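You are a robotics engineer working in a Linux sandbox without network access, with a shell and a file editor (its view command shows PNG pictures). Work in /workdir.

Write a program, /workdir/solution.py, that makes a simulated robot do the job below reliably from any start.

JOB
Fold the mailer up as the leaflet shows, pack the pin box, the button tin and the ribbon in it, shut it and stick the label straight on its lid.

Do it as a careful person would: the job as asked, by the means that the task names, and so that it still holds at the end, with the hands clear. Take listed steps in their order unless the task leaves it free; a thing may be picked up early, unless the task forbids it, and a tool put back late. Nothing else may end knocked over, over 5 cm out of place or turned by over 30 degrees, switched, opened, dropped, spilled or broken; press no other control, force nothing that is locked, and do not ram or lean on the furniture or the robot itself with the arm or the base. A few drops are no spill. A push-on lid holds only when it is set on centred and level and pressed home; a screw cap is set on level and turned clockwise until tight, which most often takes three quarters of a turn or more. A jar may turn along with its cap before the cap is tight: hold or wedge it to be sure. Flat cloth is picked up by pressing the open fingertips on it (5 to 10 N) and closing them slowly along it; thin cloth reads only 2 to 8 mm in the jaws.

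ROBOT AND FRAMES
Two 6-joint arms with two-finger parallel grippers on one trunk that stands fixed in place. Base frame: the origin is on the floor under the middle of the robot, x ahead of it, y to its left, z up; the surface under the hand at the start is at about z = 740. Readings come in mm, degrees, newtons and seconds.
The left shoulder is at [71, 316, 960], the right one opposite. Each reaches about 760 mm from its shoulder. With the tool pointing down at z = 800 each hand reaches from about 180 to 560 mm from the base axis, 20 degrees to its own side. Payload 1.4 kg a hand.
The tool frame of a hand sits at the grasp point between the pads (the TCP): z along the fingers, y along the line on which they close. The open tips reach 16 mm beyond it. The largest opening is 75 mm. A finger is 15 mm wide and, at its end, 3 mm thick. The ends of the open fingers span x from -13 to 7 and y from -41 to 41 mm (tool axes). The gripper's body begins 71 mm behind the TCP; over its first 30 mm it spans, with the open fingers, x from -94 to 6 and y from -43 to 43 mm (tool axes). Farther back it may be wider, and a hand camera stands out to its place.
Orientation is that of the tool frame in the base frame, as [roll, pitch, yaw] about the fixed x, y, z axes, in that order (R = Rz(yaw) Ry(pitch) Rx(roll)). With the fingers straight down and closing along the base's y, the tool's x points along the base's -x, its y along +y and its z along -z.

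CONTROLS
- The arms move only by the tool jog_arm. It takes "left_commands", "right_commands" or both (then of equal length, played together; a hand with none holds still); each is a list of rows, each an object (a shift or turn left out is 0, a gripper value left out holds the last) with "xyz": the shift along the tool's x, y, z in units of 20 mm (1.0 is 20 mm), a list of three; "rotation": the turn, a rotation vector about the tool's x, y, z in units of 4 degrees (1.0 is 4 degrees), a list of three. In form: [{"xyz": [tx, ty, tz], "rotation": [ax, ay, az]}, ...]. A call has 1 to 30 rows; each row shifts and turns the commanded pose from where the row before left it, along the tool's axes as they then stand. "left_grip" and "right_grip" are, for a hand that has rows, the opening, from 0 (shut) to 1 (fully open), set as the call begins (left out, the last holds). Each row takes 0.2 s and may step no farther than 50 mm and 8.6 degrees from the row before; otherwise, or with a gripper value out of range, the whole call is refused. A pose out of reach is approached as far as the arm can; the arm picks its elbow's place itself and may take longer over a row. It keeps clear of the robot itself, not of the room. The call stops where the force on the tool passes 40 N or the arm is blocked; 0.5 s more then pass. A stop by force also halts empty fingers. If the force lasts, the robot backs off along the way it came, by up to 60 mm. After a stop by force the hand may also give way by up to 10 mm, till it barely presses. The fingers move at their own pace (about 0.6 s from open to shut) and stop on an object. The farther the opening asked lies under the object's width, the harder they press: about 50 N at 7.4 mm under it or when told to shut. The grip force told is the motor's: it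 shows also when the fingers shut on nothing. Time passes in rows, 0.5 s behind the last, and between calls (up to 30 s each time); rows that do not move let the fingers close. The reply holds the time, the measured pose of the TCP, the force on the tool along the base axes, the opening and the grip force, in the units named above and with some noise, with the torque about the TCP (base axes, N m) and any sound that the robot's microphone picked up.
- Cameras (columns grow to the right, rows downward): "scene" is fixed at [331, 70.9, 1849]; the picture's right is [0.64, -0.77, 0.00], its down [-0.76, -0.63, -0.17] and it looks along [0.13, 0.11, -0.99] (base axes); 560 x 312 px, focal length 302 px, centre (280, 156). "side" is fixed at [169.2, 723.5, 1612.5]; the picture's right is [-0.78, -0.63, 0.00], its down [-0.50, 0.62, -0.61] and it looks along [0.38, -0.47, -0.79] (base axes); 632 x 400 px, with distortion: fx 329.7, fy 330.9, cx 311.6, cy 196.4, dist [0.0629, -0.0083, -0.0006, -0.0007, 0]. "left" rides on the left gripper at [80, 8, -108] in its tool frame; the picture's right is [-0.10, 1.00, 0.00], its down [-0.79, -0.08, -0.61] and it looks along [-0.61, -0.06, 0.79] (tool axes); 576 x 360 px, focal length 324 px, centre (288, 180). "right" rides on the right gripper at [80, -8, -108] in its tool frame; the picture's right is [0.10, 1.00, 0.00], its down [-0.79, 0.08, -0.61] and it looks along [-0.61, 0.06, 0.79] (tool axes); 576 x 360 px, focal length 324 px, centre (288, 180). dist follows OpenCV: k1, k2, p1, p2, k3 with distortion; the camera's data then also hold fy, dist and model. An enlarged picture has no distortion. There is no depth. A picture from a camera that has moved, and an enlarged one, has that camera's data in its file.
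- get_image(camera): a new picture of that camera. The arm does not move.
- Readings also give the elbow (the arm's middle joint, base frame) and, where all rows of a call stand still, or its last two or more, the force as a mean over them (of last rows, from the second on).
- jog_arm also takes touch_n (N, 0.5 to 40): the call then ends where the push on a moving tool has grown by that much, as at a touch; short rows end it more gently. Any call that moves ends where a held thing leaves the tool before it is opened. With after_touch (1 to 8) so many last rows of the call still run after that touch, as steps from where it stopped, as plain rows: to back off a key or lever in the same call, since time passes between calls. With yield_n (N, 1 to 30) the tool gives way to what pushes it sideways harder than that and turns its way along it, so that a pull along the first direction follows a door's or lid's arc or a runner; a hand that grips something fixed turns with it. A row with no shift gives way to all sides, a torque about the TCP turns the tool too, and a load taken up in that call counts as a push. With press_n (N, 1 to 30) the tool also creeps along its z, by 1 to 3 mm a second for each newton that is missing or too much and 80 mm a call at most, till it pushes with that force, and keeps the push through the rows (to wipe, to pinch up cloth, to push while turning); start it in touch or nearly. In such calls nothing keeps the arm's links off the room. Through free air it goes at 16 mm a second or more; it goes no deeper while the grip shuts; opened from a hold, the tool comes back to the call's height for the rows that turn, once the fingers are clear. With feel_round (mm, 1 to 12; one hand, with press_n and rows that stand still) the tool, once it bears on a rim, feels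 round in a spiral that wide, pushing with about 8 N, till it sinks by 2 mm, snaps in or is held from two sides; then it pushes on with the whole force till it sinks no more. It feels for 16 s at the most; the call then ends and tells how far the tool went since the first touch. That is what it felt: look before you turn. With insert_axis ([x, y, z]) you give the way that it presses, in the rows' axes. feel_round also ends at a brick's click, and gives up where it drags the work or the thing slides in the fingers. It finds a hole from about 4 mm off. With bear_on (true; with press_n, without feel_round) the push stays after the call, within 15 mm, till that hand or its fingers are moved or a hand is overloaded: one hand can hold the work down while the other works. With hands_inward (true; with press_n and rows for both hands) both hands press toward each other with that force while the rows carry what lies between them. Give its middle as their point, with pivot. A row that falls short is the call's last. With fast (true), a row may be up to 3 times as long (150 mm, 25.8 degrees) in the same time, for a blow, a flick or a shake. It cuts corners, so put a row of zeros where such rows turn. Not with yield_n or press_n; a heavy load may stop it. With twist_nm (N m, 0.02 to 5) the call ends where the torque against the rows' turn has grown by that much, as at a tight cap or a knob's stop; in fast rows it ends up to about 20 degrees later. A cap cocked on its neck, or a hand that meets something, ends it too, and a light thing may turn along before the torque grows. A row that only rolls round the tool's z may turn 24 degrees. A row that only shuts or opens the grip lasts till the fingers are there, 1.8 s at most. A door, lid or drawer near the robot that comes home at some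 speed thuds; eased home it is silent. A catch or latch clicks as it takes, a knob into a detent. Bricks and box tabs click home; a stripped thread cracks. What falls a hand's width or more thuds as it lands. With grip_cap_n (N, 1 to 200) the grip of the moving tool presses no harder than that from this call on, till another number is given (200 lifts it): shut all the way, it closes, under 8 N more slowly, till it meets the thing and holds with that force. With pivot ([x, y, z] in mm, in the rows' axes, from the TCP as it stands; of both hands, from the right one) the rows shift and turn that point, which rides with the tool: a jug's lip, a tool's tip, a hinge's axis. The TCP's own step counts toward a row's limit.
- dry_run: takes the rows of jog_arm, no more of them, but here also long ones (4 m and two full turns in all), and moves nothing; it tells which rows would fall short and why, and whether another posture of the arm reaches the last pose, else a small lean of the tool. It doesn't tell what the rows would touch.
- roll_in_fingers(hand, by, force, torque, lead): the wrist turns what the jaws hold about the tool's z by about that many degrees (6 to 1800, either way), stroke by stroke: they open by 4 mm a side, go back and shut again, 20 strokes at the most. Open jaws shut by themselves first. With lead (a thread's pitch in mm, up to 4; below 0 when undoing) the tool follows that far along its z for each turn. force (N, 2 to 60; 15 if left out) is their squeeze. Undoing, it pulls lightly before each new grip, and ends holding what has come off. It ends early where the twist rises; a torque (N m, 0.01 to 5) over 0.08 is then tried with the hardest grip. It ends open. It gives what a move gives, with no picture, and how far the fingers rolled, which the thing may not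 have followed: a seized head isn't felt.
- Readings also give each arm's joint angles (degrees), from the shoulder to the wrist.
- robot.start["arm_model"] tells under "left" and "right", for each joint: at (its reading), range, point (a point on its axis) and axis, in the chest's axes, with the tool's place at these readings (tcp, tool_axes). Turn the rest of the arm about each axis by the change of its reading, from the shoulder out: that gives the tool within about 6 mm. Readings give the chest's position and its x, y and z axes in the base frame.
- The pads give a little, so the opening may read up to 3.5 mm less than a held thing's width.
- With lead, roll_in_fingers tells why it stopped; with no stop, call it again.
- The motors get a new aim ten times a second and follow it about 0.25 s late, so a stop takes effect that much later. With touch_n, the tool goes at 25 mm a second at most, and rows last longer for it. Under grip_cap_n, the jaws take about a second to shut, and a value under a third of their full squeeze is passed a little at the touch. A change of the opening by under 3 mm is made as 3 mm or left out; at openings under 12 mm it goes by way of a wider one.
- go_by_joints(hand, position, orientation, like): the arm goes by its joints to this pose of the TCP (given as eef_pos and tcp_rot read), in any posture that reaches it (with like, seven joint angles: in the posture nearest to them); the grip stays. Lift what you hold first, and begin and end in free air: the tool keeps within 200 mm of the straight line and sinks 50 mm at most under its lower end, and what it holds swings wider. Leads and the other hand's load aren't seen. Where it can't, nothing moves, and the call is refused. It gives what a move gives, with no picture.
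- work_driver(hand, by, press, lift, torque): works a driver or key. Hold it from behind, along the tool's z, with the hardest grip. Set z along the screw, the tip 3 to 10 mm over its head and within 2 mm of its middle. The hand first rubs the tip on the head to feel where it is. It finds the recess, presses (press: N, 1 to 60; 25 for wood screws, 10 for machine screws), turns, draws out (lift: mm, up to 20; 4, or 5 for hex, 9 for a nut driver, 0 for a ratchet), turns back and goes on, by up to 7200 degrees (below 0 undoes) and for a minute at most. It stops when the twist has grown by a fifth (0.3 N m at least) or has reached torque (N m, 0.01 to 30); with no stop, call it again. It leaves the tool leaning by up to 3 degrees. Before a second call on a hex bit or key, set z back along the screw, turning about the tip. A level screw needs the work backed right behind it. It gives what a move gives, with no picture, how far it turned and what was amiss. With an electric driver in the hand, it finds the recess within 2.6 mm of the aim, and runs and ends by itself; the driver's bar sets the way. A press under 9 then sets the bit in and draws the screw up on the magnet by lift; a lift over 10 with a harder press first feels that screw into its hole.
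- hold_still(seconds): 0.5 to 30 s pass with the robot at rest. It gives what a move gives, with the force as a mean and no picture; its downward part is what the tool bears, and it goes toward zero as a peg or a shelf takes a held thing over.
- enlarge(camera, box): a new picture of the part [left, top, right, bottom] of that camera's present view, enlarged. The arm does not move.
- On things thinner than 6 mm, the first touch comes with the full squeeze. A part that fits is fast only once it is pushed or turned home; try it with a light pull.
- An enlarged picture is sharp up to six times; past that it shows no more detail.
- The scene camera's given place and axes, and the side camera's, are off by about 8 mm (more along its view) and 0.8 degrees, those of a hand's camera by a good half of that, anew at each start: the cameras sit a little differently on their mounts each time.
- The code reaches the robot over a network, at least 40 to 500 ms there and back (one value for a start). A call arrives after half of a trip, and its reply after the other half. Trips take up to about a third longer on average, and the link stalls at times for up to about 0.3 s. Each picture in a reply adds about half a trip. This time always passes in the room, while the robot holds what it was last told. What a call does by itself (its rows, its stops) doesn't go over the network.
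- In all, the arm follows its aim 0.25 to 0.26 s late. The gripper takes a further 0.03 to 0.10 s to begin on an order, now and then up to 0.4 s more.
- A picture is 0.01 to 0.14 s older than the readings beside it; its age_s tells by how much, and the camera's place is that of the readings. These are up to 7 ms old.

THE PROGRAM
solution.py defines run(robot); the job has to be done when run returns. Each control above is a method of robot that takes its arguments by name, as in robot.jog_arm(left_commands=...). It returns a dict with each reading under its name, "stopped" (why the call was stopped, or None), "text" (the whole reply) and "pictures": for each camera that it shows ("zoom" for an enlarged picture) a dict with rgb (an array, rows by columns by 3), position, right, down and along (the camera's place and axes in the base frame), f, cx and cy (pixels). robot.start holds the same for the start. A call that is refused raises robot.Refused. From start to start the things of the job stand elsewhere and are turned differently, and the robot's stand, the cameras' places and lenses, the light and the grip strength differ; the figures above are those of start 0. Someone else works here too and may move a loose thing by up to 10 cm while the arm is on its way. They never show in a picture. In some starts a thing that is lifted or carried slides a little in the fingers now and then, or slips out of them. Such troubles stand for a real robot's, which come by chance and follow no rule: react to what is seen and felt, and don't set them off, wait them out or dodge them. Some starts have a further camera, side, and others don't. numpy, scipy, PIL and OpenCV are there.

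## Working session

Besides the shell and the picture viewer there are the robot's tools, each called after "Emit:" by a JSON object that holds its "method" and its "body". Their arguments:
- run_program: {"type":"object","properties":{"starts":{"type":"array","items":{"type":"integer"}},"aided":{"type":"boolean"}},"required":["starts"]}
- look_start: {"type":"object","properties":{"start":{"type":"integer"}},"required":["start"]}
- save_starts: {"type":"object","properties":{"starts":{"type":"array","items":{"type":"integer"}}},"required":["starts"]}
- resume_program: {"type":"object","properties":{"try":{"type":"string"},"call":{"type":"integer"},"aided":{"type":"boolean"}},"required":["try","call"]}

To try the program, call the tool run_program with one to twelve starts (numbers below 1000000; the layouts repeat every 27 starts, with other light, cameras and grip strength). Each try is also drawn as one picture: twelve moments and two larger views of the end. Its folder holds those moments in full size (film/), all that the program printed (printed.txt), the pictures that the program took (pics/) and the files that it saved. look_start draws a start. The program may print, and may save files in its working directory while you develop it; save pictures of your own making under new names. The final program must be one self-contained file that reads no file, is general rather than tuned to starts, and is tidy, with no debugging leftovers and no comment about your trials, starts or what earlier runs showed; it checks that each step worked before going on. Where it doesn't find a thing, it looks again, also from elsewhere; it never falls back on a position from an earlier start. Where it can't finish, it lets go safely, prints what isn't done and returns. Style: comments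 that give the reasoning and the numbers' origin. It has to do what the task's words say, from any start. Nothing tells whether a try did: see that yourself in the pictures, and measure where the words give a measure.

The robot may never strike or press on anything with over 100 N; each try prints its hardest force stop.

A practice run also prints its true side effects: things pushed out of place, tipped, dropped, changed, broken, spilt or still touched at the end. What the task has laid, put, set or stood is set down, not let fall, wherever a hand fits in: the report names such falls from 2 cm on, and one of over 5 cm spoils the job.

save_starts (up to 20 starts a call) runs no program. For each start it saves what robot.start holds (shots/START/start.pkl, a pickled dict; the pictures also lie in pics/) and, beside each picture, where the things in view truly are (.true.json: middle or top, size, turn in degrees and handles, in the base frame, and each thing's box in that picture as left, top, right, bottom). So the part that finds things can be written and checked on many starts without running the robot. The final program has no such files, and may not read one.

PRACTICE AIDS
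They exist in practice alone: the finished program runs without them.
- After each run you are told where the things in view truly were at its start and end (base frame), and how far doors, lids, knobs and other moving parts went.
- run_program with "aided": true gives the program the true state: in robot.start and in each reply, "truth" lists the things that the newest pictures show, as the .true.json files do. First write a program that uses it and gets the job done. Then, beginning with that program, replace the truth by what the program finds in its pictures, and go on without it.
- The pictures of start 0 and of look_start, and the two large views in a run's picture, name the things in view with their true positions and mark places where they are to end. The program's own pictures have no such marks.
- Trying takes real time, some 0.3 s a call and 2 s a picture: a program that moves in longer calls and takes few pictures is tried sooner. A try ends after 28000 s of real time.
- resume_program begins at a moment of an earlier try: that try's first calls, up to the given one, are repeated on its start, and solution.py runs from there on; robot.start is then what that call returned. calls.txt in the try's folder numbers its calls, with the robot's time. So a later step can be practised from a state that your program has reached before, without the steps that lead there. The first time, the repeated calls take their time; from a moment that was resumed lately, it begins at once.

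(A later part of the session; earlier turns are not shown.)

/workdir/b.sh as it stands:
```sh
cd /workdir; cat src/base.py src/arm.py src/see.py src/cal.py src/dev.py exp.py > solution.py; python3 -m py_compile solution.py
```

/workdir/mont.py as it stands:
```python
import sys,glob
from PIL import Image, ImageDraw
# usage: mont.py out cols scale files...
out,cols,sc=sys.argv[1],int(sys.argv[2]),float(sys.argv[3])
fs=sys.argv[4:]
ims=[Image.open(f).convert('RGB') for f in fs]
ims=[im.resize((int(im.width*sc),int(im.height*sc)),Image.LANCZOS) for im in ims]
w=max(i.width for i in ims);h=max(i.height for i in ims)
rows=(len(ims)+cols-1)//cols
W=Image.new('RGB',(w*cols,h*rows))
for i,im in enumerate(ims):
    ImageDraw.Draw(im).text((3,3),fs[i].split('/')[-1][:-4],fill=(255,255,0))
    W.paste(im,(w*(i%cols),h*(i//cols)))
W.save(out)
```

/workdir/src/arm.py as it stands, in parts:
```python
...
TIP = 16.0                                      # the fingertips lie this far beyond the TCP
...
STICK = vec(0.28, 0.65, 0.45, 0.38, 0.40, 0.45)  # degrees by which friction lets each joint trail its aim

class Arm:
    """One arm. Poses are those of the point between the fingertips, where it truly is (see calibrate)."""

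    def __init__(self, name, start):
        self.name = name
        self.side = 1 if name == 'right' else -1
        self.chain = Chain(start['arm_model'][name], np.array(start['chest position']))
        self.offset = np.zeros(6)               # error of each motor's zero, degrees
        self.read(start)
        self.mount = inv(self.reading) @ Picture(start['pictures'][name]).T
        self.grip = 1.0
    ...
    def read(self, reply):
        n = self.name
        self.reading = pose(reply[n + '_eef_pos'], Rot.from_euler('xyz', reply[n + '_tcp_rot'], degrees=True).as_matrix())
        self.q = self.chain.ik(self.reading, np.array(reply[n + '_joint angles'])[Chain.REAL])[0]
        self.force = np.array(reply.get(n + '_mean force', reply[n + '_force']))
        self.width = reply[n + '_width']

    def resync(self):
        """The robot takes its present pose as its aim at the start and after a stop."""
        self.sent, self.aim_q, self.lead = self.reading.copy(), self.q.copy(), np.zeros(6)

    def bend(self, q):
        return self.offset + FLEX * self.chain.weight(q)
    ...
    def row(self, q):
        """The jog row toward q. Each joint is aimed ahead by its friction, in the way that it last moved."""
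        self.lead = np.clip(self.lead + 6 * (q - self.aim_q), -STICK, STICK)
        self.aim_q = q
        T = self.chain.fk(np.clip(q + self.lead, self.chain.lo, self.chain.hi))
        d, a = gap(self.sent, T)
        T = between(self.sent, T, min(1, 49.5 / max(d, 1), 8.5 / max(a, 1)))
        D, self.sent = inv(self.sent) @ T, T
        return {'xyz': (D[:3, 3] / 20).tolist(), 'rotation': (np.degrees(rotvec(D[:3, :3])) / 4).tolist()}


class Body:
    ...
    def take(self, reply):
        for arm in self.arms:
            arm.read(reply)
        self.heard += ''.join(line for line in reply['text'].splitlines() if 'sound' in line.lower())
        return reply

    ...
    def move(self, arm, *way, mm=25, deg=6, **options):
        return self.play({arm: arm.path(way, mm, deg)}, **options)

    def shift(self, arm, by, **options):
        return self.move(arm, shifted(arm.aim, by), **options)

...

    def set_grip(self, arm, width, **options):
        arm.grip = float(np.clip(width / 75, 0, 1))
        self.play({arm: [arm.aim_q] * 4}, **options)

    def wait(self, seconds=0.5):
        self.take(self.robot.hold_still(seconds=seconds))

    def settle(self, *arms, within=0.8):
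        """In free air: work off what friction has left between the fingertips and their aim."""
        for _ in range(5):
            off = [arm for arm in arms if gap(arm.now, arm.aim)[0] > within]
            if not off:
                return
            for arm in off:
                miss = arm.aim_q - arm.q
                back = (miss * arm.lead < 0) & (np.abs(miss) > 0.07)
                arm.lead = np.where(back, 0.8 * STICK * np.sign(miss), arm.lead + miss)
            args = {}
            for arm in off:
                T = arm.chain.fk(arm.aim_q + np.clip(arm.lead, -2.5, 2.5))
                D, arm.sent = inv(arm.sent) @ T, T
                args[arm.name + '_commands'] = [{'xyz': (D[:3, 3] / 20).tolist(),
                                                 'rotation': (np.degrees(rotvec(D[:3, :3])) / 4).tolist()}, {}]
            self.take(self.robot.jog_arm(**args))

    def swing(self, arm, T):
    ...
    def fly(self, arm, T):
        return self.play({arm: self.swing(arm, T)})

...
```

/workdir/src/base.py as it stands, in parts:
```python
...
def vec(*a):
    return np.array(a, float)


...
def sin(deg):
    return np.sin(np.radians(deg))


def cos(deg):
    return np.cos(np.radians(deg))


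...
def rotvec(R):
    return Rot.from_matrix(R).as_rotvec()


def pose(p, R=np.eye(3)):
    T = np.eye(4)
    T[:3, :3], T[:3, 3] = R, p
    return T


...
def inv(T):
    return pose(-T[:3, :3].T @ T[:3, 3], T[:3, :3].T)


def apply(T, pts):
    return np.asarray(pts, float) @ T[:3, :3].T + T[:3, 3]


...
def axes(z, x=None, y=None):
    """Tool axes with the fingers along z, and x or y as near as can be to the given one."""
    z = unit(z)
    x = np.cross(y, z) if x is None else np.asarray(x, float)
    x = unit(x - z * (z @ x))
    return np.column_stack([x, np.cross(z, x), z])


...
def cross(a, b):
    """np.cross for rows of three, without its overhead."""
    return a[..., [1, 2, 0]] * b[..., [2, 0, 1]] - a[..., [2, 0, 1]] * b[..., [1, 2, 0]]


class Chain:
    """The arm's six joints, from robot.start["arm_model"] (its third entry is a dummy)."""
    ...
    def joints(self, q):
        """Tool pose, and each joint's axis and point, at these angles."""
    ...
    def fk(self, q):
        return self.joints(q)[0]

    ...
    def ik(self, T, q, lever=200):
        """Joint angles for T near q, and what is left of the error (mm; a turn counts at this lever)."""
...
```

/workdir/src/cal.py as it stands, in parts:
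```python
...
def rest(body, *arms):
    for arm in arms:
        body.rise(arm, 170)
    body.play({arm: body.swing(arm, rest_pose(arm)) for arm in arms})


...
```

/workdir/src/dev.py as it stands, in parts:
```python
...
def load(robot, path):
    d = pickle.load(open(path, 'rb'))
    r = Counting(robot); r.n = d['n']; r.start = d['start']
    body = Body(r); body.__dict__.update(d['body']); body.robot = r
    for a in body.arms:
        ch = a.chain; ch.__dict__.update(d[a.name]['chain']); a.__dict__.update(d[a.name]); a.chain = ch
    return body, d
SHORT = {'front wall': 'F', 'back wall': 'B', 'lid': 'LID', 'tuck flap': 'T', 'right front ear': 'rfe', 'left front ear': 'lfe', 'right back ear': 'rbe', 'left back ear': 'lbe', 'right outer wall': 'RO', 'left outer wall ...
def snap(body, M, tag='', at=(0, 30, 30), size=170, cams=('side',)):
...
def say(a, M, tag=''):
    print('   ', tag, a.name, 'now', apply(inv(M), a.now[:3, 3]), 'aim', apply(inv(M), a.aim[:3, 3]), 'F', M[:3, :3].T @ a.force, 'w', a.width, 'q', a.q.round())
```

Emit:
{"method": "run_program", "body": {"starts": [2], "aided": true}}

```text
start 2: the program ran to its end; ended at 203 s after 137 calls; force stops 0; side effects: mailer is still touched; picture: runs/008_start2/film.png
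truly, at the start (base frame, mm): mailer middle [342.0, -5.0, 741.0], turned -86.0 degrees; pin box middle [394.0, 351.0, 756.0], turned 142.0 degrees; mailer inside top [346.0, -5.0, 743.0], turned -86.0 degrees; button tin middle [448.0, 407.0, 756.0], turned 124.0 degrees; ribbon middle [339.0, 294.0, 756.0], turned 156.0 degrees; label middle [576.0, -270.0, 815.0], turned -113.0 degrees; mailer front wall middle [263.0, -11.0, 741.0], turned to 0.0 degrees (shut 90.0, open 0.0); mailer right front ear middle [273.0, -122.0, 741.0], turned to -0.0 degrees (shut 90.0, open 0.0); mailer right outer wall middle [351.0, -129.0, 741.0], turned to -0.0 degrees (shut 90.0, open 0.0); mailer left front ear middle [256.0, 100.0, 741.0], turned to -0.0 degrees (shut 90.0, open 0.0); mailer back wall middle [422.0, 1.0, 741.0], turned to -0.0 degrees (shut 90.0, open 0.0); mailer right wall top middle [354.0, -162.0, 741.0], turned to -0.0 degrees (shut 90.0, open 0.0); mailer left outer wall middle [333.0, 119.0, 741.0], turned to -0.0 degrees (shut 90.0, open 0.0); mailer right back ear middle [428.0, -110.0, 741.0], turned to 0.0 degrees (shut 90.0, open 0.0); mailer right inner wall middle [356.0, -195.0, 741.0], turned to -0.0 degrees (shut 90.0, open 0.0); mailer left wall top middle [330.0, 153.0, 741.0], turned to -0.0 degrees (shut 90.0, open 0.0)
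truly, at the end (base frame, mm): mailer middle [344.0, 2.0, 741.0], turned -85.0 degrees; pin box middle [394.0, 351.0, 756.0], turned 142.0 degrees; mailer inside top [348.0, 3.0, 743.0], turned -85.0 degrees; button tin middle [448.0, 407.0, 756.0], turned 124.0 degrees; ribbon middle [339.0, 294.0, 756.0], turned 156.0 degrees; label middle [576.0, -270.0, 815.0], turned -113.0 degrees; mailer right inner wall middle [362.0, -188.0, 742.0], turned to -0.0 degrees (shut 90.0, open 0.0); mailer right wall top middle [358.0, -155.0, 742.0], turned to -0.0 degrees (shut 90.0, open 0.0); mailer front wall middle [265.0, -5.0, 742.0], turned to 0.0 degrees (shut 90.0, open 0.0); mailer back wall middle [423.0, 10.0, 742.0], turned to 0.0 degrees (shut 90.0, open 0.0); mailer left outer wall middle [332.0, 126.0, 742.0], turned to 0.0 degrees (shut 90.0, open 0.0); mailer right outer wall middle [355.0, -121.0, 742.0], turned to 0.0 degrees (shut 90.0, open 0.0); mailer left front ear middle [256.0, 106.0, 742.0], turned to 0.0 degrees (shut 90.0, open 0.0); mailer left back ear middle [411.0, 120.0, 742.0], turned to 0.0 degrees (shut 90.0, open 0.0); mailer right back ear middle [432.0, -101.0, 742.0], turned to 0.0 degrees (shut 90.0, open 0.0); mailer left wall top middle [329.0, 159.0, 742.0], turned to -0.0 degrees (shut 90.0, open 0.0)
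truly, parts that move: mailer front wall turns from 90 (shut) to 0 (open) degrees: 0 at the start, 0 to 0 on the way, 0 at the end; mailer right front ear turns from 90 (shut) to 0 (open) degrees: -0 at the start, -0 to -0 on the way, 0 at the end; mailer right outer wall turns from 90 (shut) to 0 (open) degrees: -0 at the start, -0 to -0 on the way, 0 at the end; mailer left front ear turns from 90 (shut) to 0 (open) degrees: -0 at the start, -0 to -0 on the way, 0 at the end; mailer back wall turns from 90 (shut) to 0 (open) degrees: -0 at the start, -0 to -0 on the way, 0 at the end; mailer right wall top turns from 90 (shut) to 0 (open) degrees: -0 at the start, -0 to -0 on the way, -0 at the end; mailer left outer wall turns from 90 (shut) to 0 (open) degrees: -0 at the start, -0 to -0 on the way, 0 at the end; mailer right back ear turns from 90 (shut) to 0 (open) degrees: 0 at the start, 0 to 0 on the way, 0 at the end
  25.8  10.5] aim [225.8  25.   10.2] F [-1.2 -2.4  1.2] w 20.5 q [ -9.  50.  99.  44.  43. -17.]
     right now [226.4  26.3   8.9] aim [225.8  25.    8.2] F [-1.4 -3.4  2.5] w 20.5 q [ -9.  50.  99.  44.  43. -17.]
     right now [226.4  26.4   8.8] aim [225.8  25.    6.2] F [-0.9 -2.2  2.9] w 20.5 q [ -9.  50.  99.  44.  43. -17.]
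     right now [222.2  26.9   9. ] aim [218.8  25.    7.2] F [3.3 2.5 0.1] w 20.5 q [ -9.  50. 100.  43.  43. -15.]
[100] : F=0 B=-0 lfe=0 rbe=0 lbe=0 RO=0 LO=0 RT=-0 LT=-0 RI=-0 | M [342.0, -6.0, 741.0] -86 tilt 0 
     right now [219.5  27.1   9.1] aim [214.8  25.    7.2] F [3.3 1.6 1. ] w 20.5 q [ -8.  49. 100.  42.  43. -15.]
[104] : F=0 B=-0 lfe=0 rbe=0 lbe=0 RO=0 LO=0 RT=-0 LT=-0 RI=-0 | M [342.0, -6.0, 741.0] -86 tilt 0 
     right now [215.1  27.7   8.8] aim [210.8  25.    7.2] F [ 2.9  2.8 -0.1] w 20.5 q [ -8.  49. 100.  41.  43. -14.]
[108] : F=0 B=-0 lfe=0 rbe=0 lbe=0 RO=0 LO=0 RT=-0 LT=-0 RI=-0 | M [342.0, -6.0, 741.0] -86 tilt 0 
     right now [214.   27.8   8.8] aim [206.8  25.    7.2] F [5.4 1.8 1.4] w 20.5 q [ -7.  49. 101.  40.  43. -13.]
[112] : F=0 B=-0 lfe=0 rbe=0 lbe=0 RO=0 LO=0 RT=-0 LT=-0 RI=-0 | M [342.0, -5.0, 741.0] -86 tilt 0 
     right now [212.8  29.2   8.9] aim [202.8  25.    7.2] F [6.1 2.1 1.9] w 20.5 q [ -7.  49. 101.  40.  43. -13.]
[116] : F=0 B=-0 lfe=0 rbe=0 lbe=0 RO=0 LO=0 RT=-0 LT=-0 RI=-0 | M [343.0, -4.0, 741.0] -85 tilt 0 
     right now [207.3  30.7   9. ] aim [196.8  24.9   7.2] F [6.1 2.3 1.9] w 20.5 q [ -6.  48. 102.  38.  43. -11.]
[120] : F=0 B=-0 lfe=0 rbe=0 lbe=0 RO=0 LO=0 RT=0 LT=-0 RI=-0 | M [344.0, 1.0, 741.0] -85 tilt 0 
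     right now [206.   27.4   9.1] aim [196.8  24.9  11.2] F [ 5.2  2.1 -0.2] w 20.5 q [ -6.  48. 102.  38.  43. -11.]
[124] : F=0 B=-0 lfe=0 rbe=0 lbe=0 RO=0 LO=0 RT=0 LT=-0 RI=-0 | M [344.0, 2.0, 741.0] -85 tilt 0 
     right now [206.2  26.3  10.1] aim [196.8  24.9  15.2] F [ 4.5  2.5 -1.8] w 20.8 q [ -6.  48. 103.  39.  43. -11.]
[128] : F=0 B=-0 lfe=0 rbe=0 lbe=0 RO=0 LO=0 RT=0 LT=-0 RI=0 | M [344.0, 2.0, 741.0] -85 tilt 0 
     right now [197.4  23.5  14.8] aim [196.8  24.9  19.2] F [ 1.8  2.8 -1.9] w 20.5 q [ -5.  47. 103.  39.  43. -11.]
[132] : F=0 B=0 lfe=0 rbe=0 lbe=0 RO=0 LO=0 RT=-0 LT=-0 RI=-0 | M [344.0, 2.0, 741.0] -85 tilt 0 
     right now [196.4  20.6  25.6] aim [196.8  24.9  29.2] F [ 0.3 -0.7 -2. ] w 20.5 q [ -5.  46. 103.  42.  43. -11.]
[136] : F=0 B=0 lfe=0 rbe=0 lbe=0 RO=0 LO=0 RT=-0 LT=-0 RI=-0 | M [344.0, 2.0, 741.0] -85 tilt 0
```

```bash
cd /workdir; d=$(ls -d runs/* | tail -1); echo $d; head -30 $d/printed.txt; python3 mont.py m1.png 4 .8 $(ls $d/pics/*right.png | tail -10) $(ls $d/pics/*zoom.png | tail -2)
```

```text
runs/008_start2
calibrated [343.8  -8. ] -85.6 1.4 [[-0.  -0.1 -0.9  0.  -0.6  0.2 -3.9 -0.   2.1 -0.1 -0.3  0.3]
 [ 0.8 -0.6 -0.2 -0.6  3.2 -0.9 -3.3  1.6 -8.5  0.5 -0.1  0.1]]
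SAVED cal call 61
     left now [-30.    0.2  15.3] aim [-30.1  -0.1  15. ] F [ 2.   1.6 -2. ] w 0.0 q [ 31.  36. 114.  13.  69.  38.]
     left now [-30.8  -0.1  10.1] aim [-30.1  -0.1  10. ] F [0.4 0.  1.9] w 0.0 q [ 31.  37. 115.  12.  69.  38.]
     left now [-31.9  -1.7   4.5] aim [-30.1  -0.1   6. ] F [ 0.1 -0.7  2.5] w 0.0 q [ 31.  38. 115.  11.  69.  38.]
     left now [-31.8  -1.8   4.2] aim [-30.1  -0.1   4. ] F [-1.  -1.2  4. ] w 0.0 q [ 31.  38. 115.  11.  69.  38.]
     left now [-31.7  -1.7   4.2] aim [-30.1  -0.1   2. ] F [-1.  -1.8  4.2] w 0.0 q [ 31.  38. 115.  11.  69.  38.]
     left now [-31.7  -1.8   4. ] aim [-30.1  -0.1  -0. ] F [-1.4 -1.7  5.5] w 0.0 q [ 31.  38. 115.  11.  69.  39.]
     left now [-31.4  -2.2   3.9] aim [-30.1  -0.1  -2. ] F [-1.8 -1.6  5.9] w 0.0 q [ 31.  38. 115.  11.  68.  39.]
     left now [-30.8  -2.2   3.7] aim [-30.1  -0.1  -4. ] F [-2.6 -2.3  7.2] w 0.0 q [ 31.  38. 115.  11.  68.  38.]
[-9.2  0.   9.2]
     right now [226.   24.5  21. ] aim [225.8  25.   21.2] F [-1.  -1.  -0.4] w 20.5 q [ -9.  49.  99.  46.  43. -17.]
     right now [226.5  27.1  15.2] aim [225.8  24.9  15.2] F [-0.9 -2.3  1.4] w 20.5 q [ -9.  49.  99.  45.  43. -17.]
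     right now [226.1  25.8  10.5] aim [225.8  24.9  12.2] F [-1.3 -1.9  1.8] w 20.5 q [ -9.  50.  99.  44.  43. -17.]
     right now [226.1  25.8  10.5] aim [225.8  25.   10.2] F [-1.2 -2.4  1.2] w 20.5 q [ -9.  50.  99.  44.  43. -17.]
     right now [226.4  26.3   8.9] aim [225.8  25.    8.2] F [-1.4 -3.4  2.5] w 20.5 q [ -9.  50.  99.  44.  43. -17.]
     right now [226.4  26.4   8.8] aim [225.8  25.    6.2] F [-0.9 -2.2  2.9] w 20.5 q [ -9.  50.  99.  44.  43. -17.]
     right now [222.2  26.9   9. ] aim [218.8  25.    7.2] F [3.3 2.5 0.1] w 20.5 q [ -9.  50. 100.  43.  43. -15.]
[100] : F=0 B=-0 lfe=0 rbe=0 lbe=0 RO=0 LO=0 RT=-0 LT=-0 RI=-0 | M [342.0, -6.0, 741.0] -86 tilt 0 
     right now [219.5  27.1   9.1] aim [214.8  25.    7.2] F [3.3 1.6 1. ] w 20.5 q [ -8.  49. 100.  42.  43. -15.]
[104] : F=0 B=-0 lfe=0 rbe=0 lbe=0 RO=0 LO=0 RT=-0 LT=-0 RI=-0 | M [342.0, -6.0, 741.0] -86 tilt 0 
     right now [215.1  27.7   8.8] aim [210.8  25.    7.2] F [ 2.9  2.8 -0.1] w 20.5 q [ -8.  49. 100.  41.  43. -14.]
[108] : F=0 B=-0 lfe=0 rbe=0 lbe=0 RO=0 LO=0 RT=-0 LT=-0 RI=-0 | M [342.0, -6.0, 741.0] -86 tilt 0 
     right now [214.   27.8   8.8] aim [206.8  25.    7.2] F [5.4 1.8 1.4] w 20.5 q [ -7.  49. 101.  40.  43. -13.]
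[112] : F=0 B=-0 lfe=0 rbe=0 lbe=0 RO=0 LO=0 RT=-0 LT=-0 RI=-0 | M [342.0, -5.0, 741.0] -86 tilt 0 
     right now [212.8  29.2   8.9] aim [202.8  25.    7.2] F [6.1 2.1 1.9] w 20.5 q [ -7.  49. 101.  40.  43. -13.]
[116] : F=0 B=-0 lfe=0 rbe=0 lbe=0 RO=0 LO=0 RT=-0 LT=-0 RI=-0 | M [343.0, -4.0, 741.0] -85 tilt 0 
     right now [207.3  30.7   9. ] aim [196.8  24.9   7.2] F [6.1 2.3 1.9] w 20.5 q [ -6.  48. 102.  38.  43. -11.]
[120] : F=0 B=-0 lfe=0 rbe=0 lbe=0 RO=0 LO=0 RT=0 LT=-0 RI=-0 | M [344.0, 1.0, 741.0] -85 tilt 0 
```

View /workdir/m1.png

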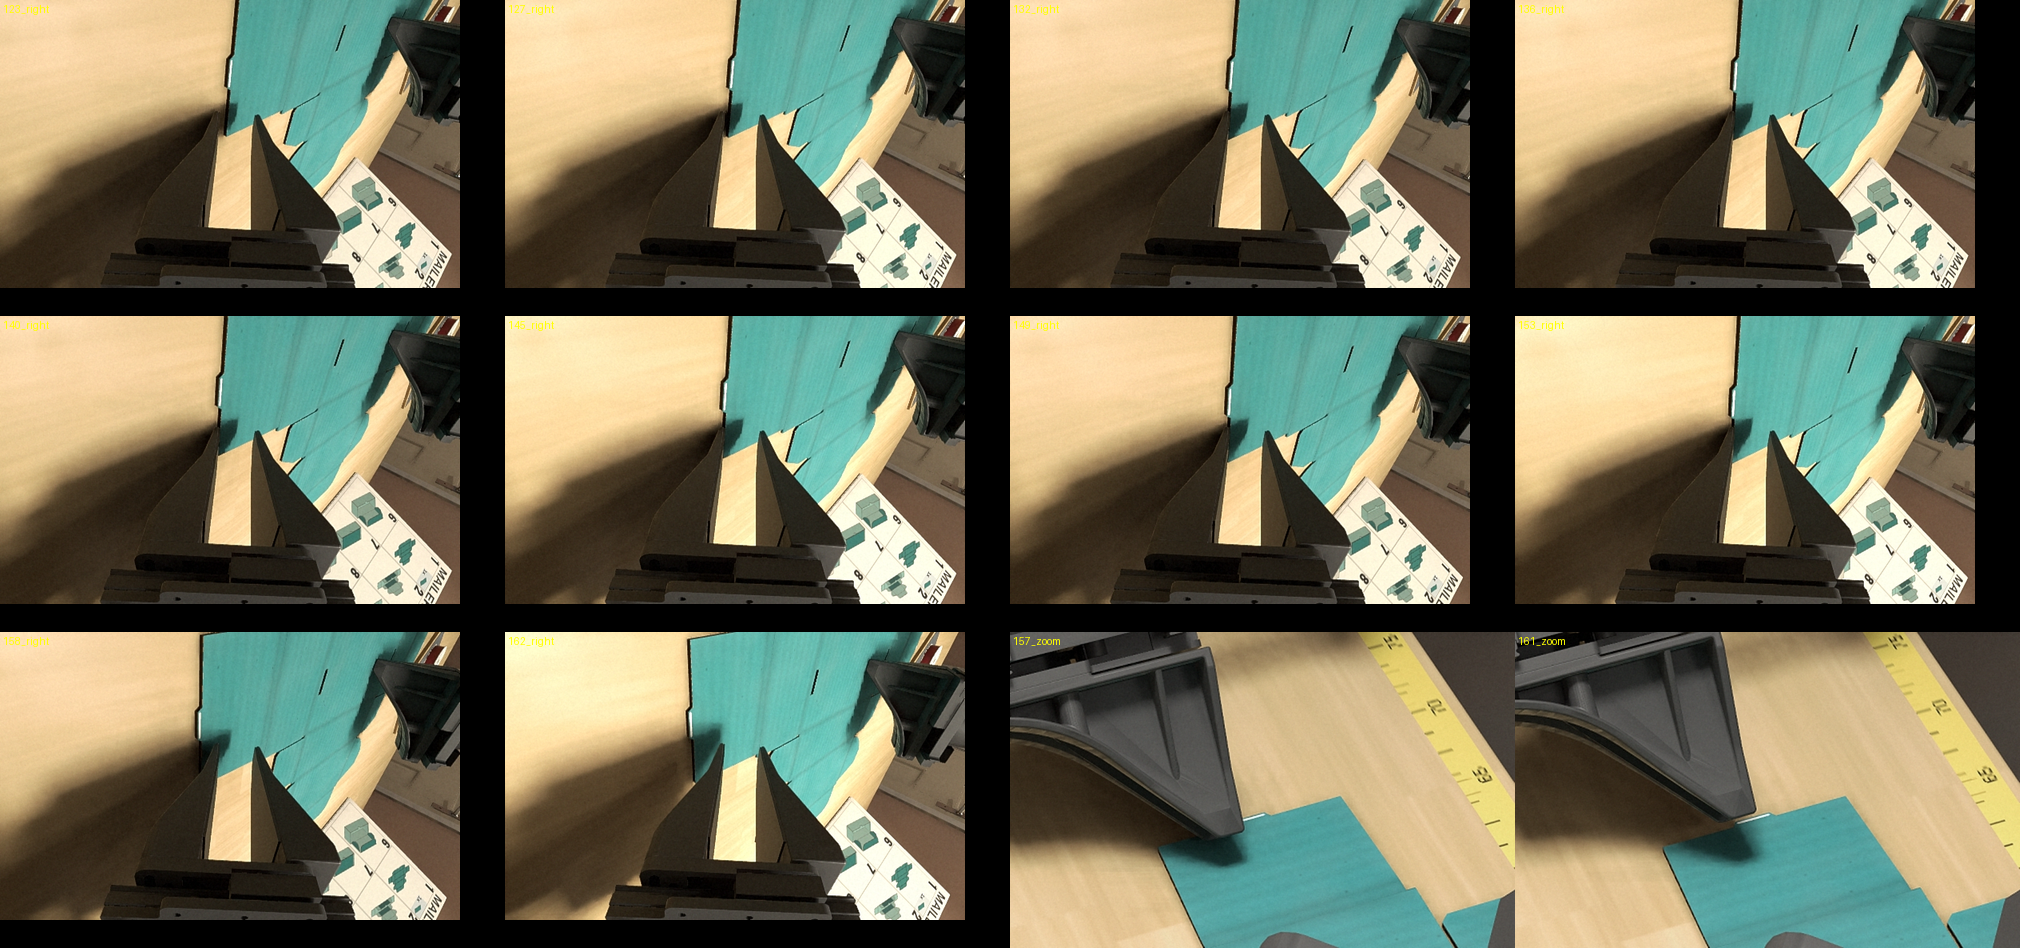

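```bash
cd /workdir
cat > stiff.py <<'E'
exec(open('/workdir/src/base.py').read())
import pickle
np.set_printoptions(suppress=True,precision=2,linewidth=200)
for s in (2,19):
  D=pickle.load(open(f'runs/006_start{s}/data.pkl','rb'))
  for h in('left','right'):
    ch=Chain(D['model'][h],np.array(D['chest']));A=[];b=[]
    for e in [e for e in D['data'] if e['hand']==h]:
        q=ch.ik(e['T'],e['q'])[0];c=ch.ik(e['cmd'],q)[0];F,ax,pt=ch.joints(q)
        J=np.vstack([cross(ax,F[:3,3]-pt).T/1000,ax.T]);W=np.linalg.inv(J.T)[:3]
        A.append(-W*np.radians(c-q));b.append(e['F'])
    A=np.vstack(A);b=np.concatenate(b);k=np.linalg.lstsq(A[:,:5],b,rcond=None)[0];print(s,h,k,(A[:,:5]@k-b).std(),b.std())
E
python3 stiff.py; cat runs/008_start2/calls.txt | sed -n 59,63p
```

```text
2 left [ 20.3   68.16 -14.8   18.87  33.1 ] 1.8327862936893586 2.6533093708205135
2 right [31.18 56.67  3.5  -1.9   6.59] 1.333537401049367 2.7220219314071903
19 left [29.49 48.14 22.35 -8.79 19.54] 0.938274145946454 2.598176618316995
19 right [42.13 43.84  8.71  1.55 -2.98] 1.0976660108208813 2.506908690880779
59 109.4 s jog_arm
60 116.0 s jog_arm
61 118.5 s hold_still
62 120.5 s jog_arm
63 124.7 s jog_arm
```

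```bash
cd /workdir; cat > exp.py <<'E'
def run(robot):
    body, d = load(robot, '/workdir/runs/008_start2/cal.pkl'); M = d['M']; L, R = body.arms
    P = lambda p, Rm: M @ pose(p, Rm)
    log = []
    for a, Rm, u in ((L, axes(vec(.5, 0, -1), x=-Y), -30), (R, axes(vec(-.3, 0, -1), x=-Y), 60)):
        body.set_grip(a, 0)
        body.fly(a, P((u, 0, 100), Rm)); body.move(a, P((u, 0, 10), Rm))
        for p in [(0,0,-3),(0,0,-12),(0,0,-22),(0,0,-32),(8,0,-32),(16,0,-32),(0,0,-32),(-16,0,-32),(0,0,-32),(0,16,-32),(0,-16,-32),(0,0,-32),(0,0,-15),(0,0,0)]:
            body.move(a, P(vec(u, 0, 0) + p, Rm), mm=5); body.wait(1.0); say(a, M)
            log.append((a.name, a.q.copy(), a.chain.ik(a.sent, a.q)[0], a.force, body.robot.last[a.name + '_moment']))
        snap(body, M, size=100, cams=('side',))
        rest(body, a)
    pickle.dump(log, open('log.pkl', 'wb'))
E
sh b.sh
```

```text
(no output)
```

Emit:
{"method": "resume_program", "body": {"try": "008_start2", "call": 61, "aided": true}}

```text
start 2: the program ran to its end; ended at 240 s after 68 calls; force stops 0; side effects: none; picture: runs/009_start2/film.png
truly, at the start (base frame, mm): mailer middle [342.0, -5.0, 741.0], turned -86.0 degrees; pin box middle [394.0, 351.0, 756.0], turned 142.0 degrees; mailer inside top [346.0, -5.0, 743.0], turned -86.0 degrees; button tin middle [448.0, 407.0, 756.0], turned 124.0 degrees; ribbon middle [339.0, 294.0, 756.0], turned 156.0 degrees; label middle [576.0, -270.0, 815.0], turned -113.0 degrees; mailer front wall middle [263.0, -11.0, 741.0], turned to 0.0 degrees (shut 90.0, open 0.0); mailer right front ear middle [273.0, -122.0, 741.0], turned to -0.0 degrees (shut 90.0, open 0.0); mailer right outer wall middle [351.0, -129.0, 741.0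], turned to -0.0 degrees (shut 90.0, open 0.0); mailer left front ear middle [256.0, 100.0, 741.0], turned to -0.0 degrees (shut 90.0, open 0.0); mailer back wall middle [422.0, 1.0, 741.0], turned to -0.0 degrees (shut 90.0, open 0.0); mailer right wall top middle [354.0, -162.0, 741.0], turned to -0.0 degrees (shut 90.0, open 0.0); mailer left outer wall middle [333.0, 119.0, 741.0], turned to -0.0 degrees (shut 90.0, open 0.0); mailer right back ear middle [428.0, -110.0, 741.0], turned to 0.0 degrees (shut 90.0, open 0.0); mailer right inner wall middle [356.0, -195.0, 741.0], turned to -0.0 degrees (shut 90.0, open 0.0); mailer left wall top middle [330.0, 153.0, 741.0], turned to -0.0 degrees (shut 90.0, open 0.0)
truly, at the end (base frame, mm): mailer middle [350.0, -15.0, 741.0], turned -87.0 degrees; pin box middle [394.0, 351.0, 756.0], turned 142.0 degrees; mailer inside top [354.0, -15.0, 743.0], turned -87.0 degrees; button tin middle [448.0, 407.0, 756.0], turned 124.0 degrees; ribbon middle [339.0, 294.0, 756.0], turned 156.0 degrees; label middle [576.0, -270.0, 815.0], turned -113.0 degrees; parts board middle [394.0, 351.0, 744.0], turned 136.0 degrees; mailer right inner wall middle [361.0, -206.0, 742.0], turned to -0.0 degrees (shut 90.0, open 0.0); mailer left inner wall middle [338.0, 175.0, 742.0], turned to -0.0 degrees (shut 90.0, open 0.0); mailer right wall top middle [359.0, -173.0, 742.0], turned to -0.0 degrees (shut 90.0, open 0.0); mailer right front ear middle [278.0, -131.0, 742.0], turned to 0.0 degrees (shut 90.0, open 0.0); mailer left wall top middle [340.0, 142.0, 742.0], turned to -0.0 degrees (shut 90.0, open 0.0); mailer right outer wall middle [357.0, -139.0, 742.0], turned to 0.1 degrees (shut 90.0, open 0.0)
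truly, parts that move: mailer front wall turns from 90 (shut) to 0 (open) degrees: 0 at the start, 0 to 0 on the way, 0 at the end; mailer right front ear turns from 90 (shut) to 0 (open) degrees: -0 at the start, -0 to -0 on the way, 0 at the end; mailer right outer wall turns from 90 (shut) to 0 (open) degrees: -0 at the start, -0 to 0.1 on the way, 0.1 at the end; mailer left front ear turns from 90 (shut) to 0 (open) degrees: -0 at the start, -0 to -0 on the way, 0 at the end; mailer back wall turns from 90 (shut) to 0 (open) degrees: -0 at the start, -0 to -0 on the way, 0 at the end; mailer right wall top turns from 90 (shut) to 0 (open) degrees: -0 at the start, -0 to -0 on the way, -0 at the end; mailer left outer wall turns from 90 (shut) to 0 (open) degrees: -0 at the start, -0 to -0 on the way, 0 at the end; mailer right back ear turns from 90 (shut) to 0 (open) degrees: 0 at the start, 0 to 0 on the way, 0 at the end
  1.  61.  39.]
     left now [-5.2  5.7  2.4] aim [-30.1  -0.1 -32. ] F [-4.  -2.3 12.3] w 0.0 q [ 31.  41. 113.   4.  62.  40.]
     left now [-6.9  8.2  2.1] aim [-30.1  15.9 -32. ] F [-2.6 -5.5 13.2] w 0.0 q [ 30.  43. 109.   9.  61.  38.]
     left now [-4.6  4.9  2.8] aim [-30.1 -16.1 -32. ] F [-2.5  3.7 10.7] w 0.0 q [ 32.  40. 117.  -0.  65.  41.]
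     left now [-5.6  6.8  2.3] aim [-30.1  -0.1 -32. ] F [-3.3 -3.5 13.3] w 0.0 q [ 31.  41. 113.   5.  63.  40.]
     left now [-9.8  7.3  3.8] aim [-30.1  -0.1 -15. ] F [2.5 2.4 1.9] w 0.0 q [ 31.  40. 113.   6.  64.  40.]
     left now [-24.    3.4   5.1] aim [-30.1  -0.1  -0. ] F [ 1.6  2.7 -1.9] w 0.0 q [ 31.  39. 114.  10.  68.  39.]
[93] : F=0 B=-0 LID=0 lfe=0 lbe=0 RO=0 LO=0 LT=-0 LI=-0 lw=0 | M [348.0, -19.0, 742.0] -87 tilt 0 
     right now [58.5 -0.9  2.7] aim [60.  -0.1 -3. ] F [ 1.2 -0.2  5.5] w 0.0 q [ 28.  40. 107.  27.  71.  26.]
     right now [58.4 -1.1  2.2] aim [ 60.   -0.1 -12. ] F [ 2.3 -0.1 10. ] w 0.0 q [ 28.  40. 106.  27.  71.  26.]
     right now [58.4 -1.   1.8] aim [ 60.1  -0.1 -22. ] F [ 5.  -2.6 16.1] w 0.0 q [ 27.  41. 107.  27.  70.  26.]
     right now [58.6 -0.9  1.2] aim [ 60.1  -0.1 -32. ] F [ 6.9 -3.1 21.1] w 0.0 q [ 27.  41. 107.  27.  69.  26.]
     right now [59.5 -0.1  1.5] aim [ 68.   -0.1 -32. ] F [ 2.3 -0.5 15.7] w 0.0 q [ 26.  41. 107.  26.  67.  25.]
     right now [61.1  1.2  1.2] aim [ 76.   -0.1 -32. ] F [ 1.1 -0.5 15.2] w 0.0 q [ 25.  41. 108.  25.  66.  24.]
     right now [58.4 -0.5  1. ] aim [ 60.   -0.1 -32. ] F [ 8.3 -3.8 19.9] w 0.0 q [ 26.  42. 106.  27.  68.  26.]
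     right now [54.4  0.   1.3] aim [ 44.   -0.1 -32. ] F [ 9.8 -2.5 21.4] w 0.0 q [ 28.  42. 104.  29.  70.  28.]
     right now [55.7  1.   1.3] aim [ 60.   -0.1 -32. ] F [ 4.1  0.5 17. ] w 0.0 q [ 27.  41. 106.  27.  68.  26.]
     right now [56.1  1.8  1.1] aim [ 60.   15.9 -32. ] F [ 4.8 -5.4 18.7] w 0.0 q [ 26.  44. 102.  31.  66.  26.]
     right now [55.1 -0.1  1.3] aim [ 60.1 -16.1 -32. ] F [ 5.7  2.9 16.9] w 0.0 q [ 27.  39. 110.  22.  69.  27.]
     right now [55.6  0.7  1.1] aim [ 60.1  -0.1 -32. ] F [ 5.1 -4.1 19. ] w 0.0 q [ 27.  41. 106.  26.  68.  27.]
     right now [55.4  1.2  2.4] aim [ 60.   -0.1 -15. ] F [1.1 0.6 7. ] w 0.0 q [ 27.  41. 106.  27.  68.  27.]
     right now [57.1  2.4  3.6] aim [60.  -0.1 -0. ] F [-1.   3.3 -0.8] w 0.0 q [ 27.  41. 106.  27.  69.  26.]
[127] : F=0 B=0 LID=-0 rfe=0 rbe=0 RO=0 LO=0 RT=-0 RI=-0 rw=0 | M [350.0, -15.0, 741.0] -87 tilt 0
```

```bash
cd /workdir; d=$(ls -d runs/* | tail -1); echo $d; cat > stiff.py <<'E'
exec(open('/workdir/src/base.py').read())
import pickle,sys
np.set_printoptions(suppress=True,precision=2,linewidth=200)
st=pickle.load(open('shots/2/start.pkl','rb'));log=pickle.load(open(sys.argv[1],'rb'))
for h in('left','right'):
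    ch=Chain(st['arm_model'][h],np.array(st['chest position']));D=[];T=[]
    for n,q,c,F,Mo in log:
        if n!=h: continue
        Tt,ax,pt=ch.joints(q);J=np.vstack([cross(ax,Tt[:3,3]-pt).T/1000,ax.T])
        D.append(np.radians(c-q));T.append(-J.T@np.r_[F,Mo])
    D=np.array(D);T=np.array(T)
    for j in range(6):
        x=np.polyfit(D[:,j],T[:,j],1);print(h,j,x,np.std(T[:,j]-np.polyval(x,D[:,j])).round(3),np.degrees(D[:,j]).ptp() if 0 else np.ptp(np.degrees(D[:,j])).round(1))
E
python3 stiff.py $d/log.pkl
```

```text
runs/009_start2
left 0 [56.73  0.19] 0.317 2.7
left 1 [56.    0.75] 0.646 4.6
left 2 [87.13 -0.25] 0.487 1.8
left 3 [16.49 -0.11] 0.34 7.3
left 4 [9.35 0.09] 0.284 7.2
left 5 [ 8.64 -0.  ] 0.047 2.7
right 0 [55.05  0.18] 0.249 2.2
right 1 [55.67  1.3 ] 0.572 6.0
right 2 [72.36  0.02] 0.335 1.8
right 3 [19.36  0.72] 0.418 7.3
right 4 [9.49 0.11] 0.234 5.2
right 5 [ 8.12 -0.05] 0.06 2.1
```

```bash
cd /workdir; python3 - <<'E'
s=open('src/arm.py').read()
s=s.replace('''

class Arm:''','''STIFF = vec(60, 60, 75, 17, 9.5, 9)             # N m per radian between a joint and its aim


class Arm:''',1)
s=s.replace('''self.q.copy(), np.zeros(6)
''','''self.q.copy(), np.zeros(6)
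        self.push = np.zeros(3)                 # force that the fingertips are to put on what they touch, N
''')
s=s.replace('''        self.aim_q = q
        T = self.chain.fk(np.clip(q + self.lead, self.chain.lo, self.chain.hi))
''','''        self.aim_q = q
        return self.send()

    def send(self):
        T, ax, pt = self.chain.joints(self.aim_q)
        strain = np.degrees(cross(ax, apply(T, TIP * Z) - pt) @ self.push / 1000 / STIFF)
        T = self.chain.fk(np.clip(self.aim_q + self.lead + strain, self.chain.lo, self.chain.hi))
''')
s=s.replace('''            args = {}
            for arm in off:
                T = arm.chain.fk(arm.aim_q + np.clip(arm.lead, -2.5, 2.5))
                D, arm.sent = inv(arm.sent) @ T, T
                args[arm.name + '_commands'] = [{'xyz': (D[:3, 3] / 20).tolist(),
                                                 'rotation': (np.degrees(rotvec(D[:3, :3])) / 4).tolist()}, {}]
            self.take(self.robot.jog_arm(**args))
''','''            self.take(self.robot.jog_arm(**{arm.name + '_commands': [arm.send(), {}] for arm in off}))
''')
s=s.replace("arm.lead = np.where(back, 0.8 * STICK * np.sign(miss), arm.lead + miss)","arm.lead = np.clip(np.where(back, 0.8 * STICK * np.sign(miss), arm.lead + miss), -2.5, 2.5)")
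s=s.replace('''    def set_grip(self''','''    def press(self, arm, force, rows=4):
        """Ease the push of the fingertips over to this force (a vector, N)."""
        start, out = arm.push, []
        for t in np.arange(1, rows + 1) / rows:
            arm.push = start + t * (force - start)
            out.append(arm.send())
        self.take(self.robot.jog_arm(**{arm.name + '_commands': out}))

    def set_grip(self''')
open('src/arm.py','w').write(s)
s=open('src/dev.py').read()
s=s.replace("a.chain = ch\n","a.chain = ch\n")
open('src/dev.py','w').write(s)
E
cat > exp.py <<'E'
def run(robot):
    body, d = load(robot, '/workdir/runs/008_start2/cal.pkl'); M = d['M']; L, R = body.arms
    P = lambda p, Rm: M @ pose(p, Rm)
    U = M[:3, 0]
    body.set_grip(L, 0)
    Rl = axes(vec(.3, 0, -1), x=-Y)
    body.fly(L, P((-30, 0, 100), Rl)); body.move(L, P((-30, 0, 12), Rl)); body.settle(L); body.move(L, P((-30, 0, 3), Rl)); body.press(L, -18 * Z); body.wait(); say(L, M)
    body.set_grip(R, 40)
    for tilt, N in ((15, 4), (30, 4), (5, 4)):
        Rr = axes(vec(-sin(tilt), 0, -cos(tilt)), x=-Y)
        low = min((vec(0, 20, 0), vec(0, -20, 0)), key=lambda p: (Rr @ p)[2]); off = -Rr @ low
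        body.fly(R, P(vec(228, -25, 60) + off, Rr)); body.move(R, P(vec(228, -25, 10) + off, Rr)); body.settle(R)
        body.move(R, P(vec(228, -25, 0) + off, Rr), mm=4); body.press(R, -2 * Z); print(off); say(R, M)
        body.move(R, P(vec(218, -25, 0) + off, Rr), mm=3); body.press(R, -2 * Z - N * U); say(R, M)
        body.press(R, - N * U); say(R, M)
        for z in (4, 8, 14):
            body.move(R, P(vec(218, -25, z) + off, Rr), mm=2); say(R, M)
            seen = snap(body, M, at=(215, 0, 10), size=70, cams=('side', 'right'))
        if seen['mailer right outer wall']['now'] > 1: break
        body.press(R, 0 * U); body.shift(R, 30 * Z)
E
sh b.sh
```

```text
(no output)
```

Emit:
{"method": "resume_program", "body": {"try": "008_start2", "call": 61, "aided": true}}

```text
start 2: the program ran to its end; ended at 161 s after 31 calls; force stops 0; side effects: mailer is still touched; mailer right inner is still touched; picture: runs/010_start2/film.png
truly, at the start (base frame, mm): mailer middle [342.0, -5.0, 741.0], turned -86.0 degrees; pin box middle [394.0, 351.0, 756.0], turned 142.0 degrees; mailer inside top [346.0, -5.0, 743.0], turned -86.0 degrees; button tin middle [448.0, 407.0, 756.0], turned 124.0 degrees; ribbon middle [339.0, 294.0, 756.0], turned 156.0 degrees; label middle [576.0, -270.0, 815.0], turned -113.0 degrees; mailer front wall middle [263.0, -11.0, 741.0], turned to 0.0 degrees (shut 90.0, open 0.0); mailer right front ear middle [273.0, -122.0, 741.0], turned to -0.0 degrees (shut 90.0, open 0.0); mailer right outer wall middle [351.0, -129.0, 741.0], turned to -0.0 degrees (shut 90.0, open 0.0); mailer left front ear middle [256.0, 100.0, 741.0], turned to -0.0 degrees (shut 90.0, open 0.0); mailer back wall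 middle [422.0, 1.0, 741.0], turned to -0.0 degrees (shut 90.0, open 0.0); mailer right wall top middle [354.0, -162.0, 741.0], turned to -0.0 degrees (shut 90.0, open 0.0); mailer left outer wall middle [333.0, 119.0, 741.0], turned to -0.0 degrees (shut 90.0, open 0.0); mailer right back ear middle [428.0, -110.0, 741.0], turned to 0.0 degrees (shut 90.0, open 0.0); mailer right inner wall middle [356.0, -195.0, 741.0], turned to -0.0 degrees (shut 90.0, open 0.0); mailer left wall top middle [330.0, 153.0, 741.0], turned to -0.0 degrees (shut 90.0, open 0.0)
truly, at the end (base frame, mm): mailer middle [342.0, -5.0, 741.0], turned -86.0 degrees; pin box middle [394.0, 351.0, 756.0], turned 142.0 degrees; mailer inside top [346.0, -5.0, 743.0], turned -86.0 degrees; button tin middle [448.0, 407.0, 756.0], turned 124.0 degrees; ribbon middle [339.0, 294.0, 756.0], turned 156.0 degrees; label middle [576.0, -270.0, 815.0], turned -113.0 degrees; mailer right inner wall middle [356.0, -195.0, 749.0], turned to 2.4 degrees (shut 90.0, open 0.0); mailer right wall top middle [354.0, -162.0, 745.0], turned to 2.7 degrees (shut 90.0, open 0.0); mailer front wall middle [263.0, -11.0, 741.0], turned to 0.0 degrees (shut 90.0, open 0.0); mailer back wall middle [422.0, 1.0, 741.0], turned to 0.0 degrees (shut 90.0, open 0.0); mailer right outer wall middle [351.0, -129.0, 743.0], turned to 2.7 degrees (shut 90.0, open 0.0); mailer left outer wall middle [333.0, 119.0, 741.0], turned to 0.0 degrees (shut 90.0, open 0.0); mailer left back ear middle [412.0, 112.0, 741.0], turned to 0.0 degrees (shut 90.0, open 0.0); mailer left front ear middle [256.0, 100.0, 741.0], turned to 0.0 degrees (shut 90.0, open 0.0); mailer right front ear middle [273.0, -122.0, 742.0], turned to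 0.0 degrees (shut 90.0, open 0.0); mailer left wall top middle [330.0, 152.0, 741.0], turned to -0.0 degrees (shut 90.0, open 0.0)
truly, parts that move: mailer front wall turns from 90 (shut) to 0 (open) degrees: 0 at the start, 0 to 0 on the way, 0 at the end; mailer right front ear turns from 90 (shut) to 0 (open) degrees: -0 at the start, -0 to -0 on the way, 0 at the end; mailer right outer wall turns from 90 (shut) to 0 (open) degrees: -0 at the start, -0 to 2.7 on the way, 2.7 at the end; mailer left front ear turns from 90 (shut) to 0 (open) degrees: -0 at the start, -0 to -0 on the way, 0 at the end; mailer back wall turns from 90 (shut) to 0 (open) degrees: -0 at the start, -0 to -0 on the way, 0 at the end; mailer right wall top turns from 90 (shut) to 0 (open) degrees: -0 at the start, -0 to 2.7 on the way, 2.7 at the end; mailer left outer wall turns from 90 (shut) to 0 (open) degrees: -0 at the start, -0 to -0 on the way, 0 at the end; mailer right back ear turns from 90 (shut) to 0 (open) degrees: 0 at the start, 0 to 0 on the way, 0 at the end
     left now [-32.5  -1.8   1.1] aim [-30.1  -0.1   3. ] F [-2.  -1.4 25.2] w 0.0 q [ 35.  40. 106.  23.  78.  40.]
[-19.3   0.    5.2]
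     right now [209.3 -26.6   5.4] aim [208.7 -25.1   5.2] F [-0.6 -3.6  6.2] w 39.9 q [  6.  32. 121.  28.  72.   3.]
     right now [205.2 -27.3   5.5] aim [198.7 -25.1   5.2] F [9.1 0.4 7.5] w 40.6 q [  7.  31. 121.  28.  73.   5.]
     right now [200.2 -26.5   6. ] aim [198.7 -25.1   5.2] F [ 5.8 -1.6  3. ] w 40.3 q [  8.  32. 121.  28.  72.   6.]
     right now [199.6 -26.4   8.5] aim [198.7 -25.1   9.2] F [ 5.1  0.5 -3.1] w 40.3 q [  8.  31. 121.  28.  72.   6.]
[85] : F=0 B=0 rfe=0 lfe=0 lbe=0 RO=1 LO=0 RT=-0 LT=-0 RI=-0 | M [342.0, -5.0, 741.0] -86 tilt 0 
     right now [199.9 -26.5  11.8] aim [198.7 -25.1  13.2] F [ 5.4 -0.3 -1.6] w 40.3 q [  8.  31. 121.  29.  72.   6.]
[88] : F=0 B=0 rfe=0 lfe=0 lbe=0 RO=2 LO=0 RT=1 LT=-0 RI=0 | M [342.0, -5.0, 741.0] -86 tilt 0 
     right now [199.6 -26.7  18. ] aim [198.7 -25.1  19.2] F [ 5.4 -0.1 -2. ] w 40.3 q [  8.  30. 121.  30.  72.   6.]
[91] : F=0 B=0 rfe=0 lfe=0 lbe=0 RO=3 LO=0 RT=3 LT=-0 RI=2 | M [342.0, -5.0, 741.0] -86 tilt 0
```

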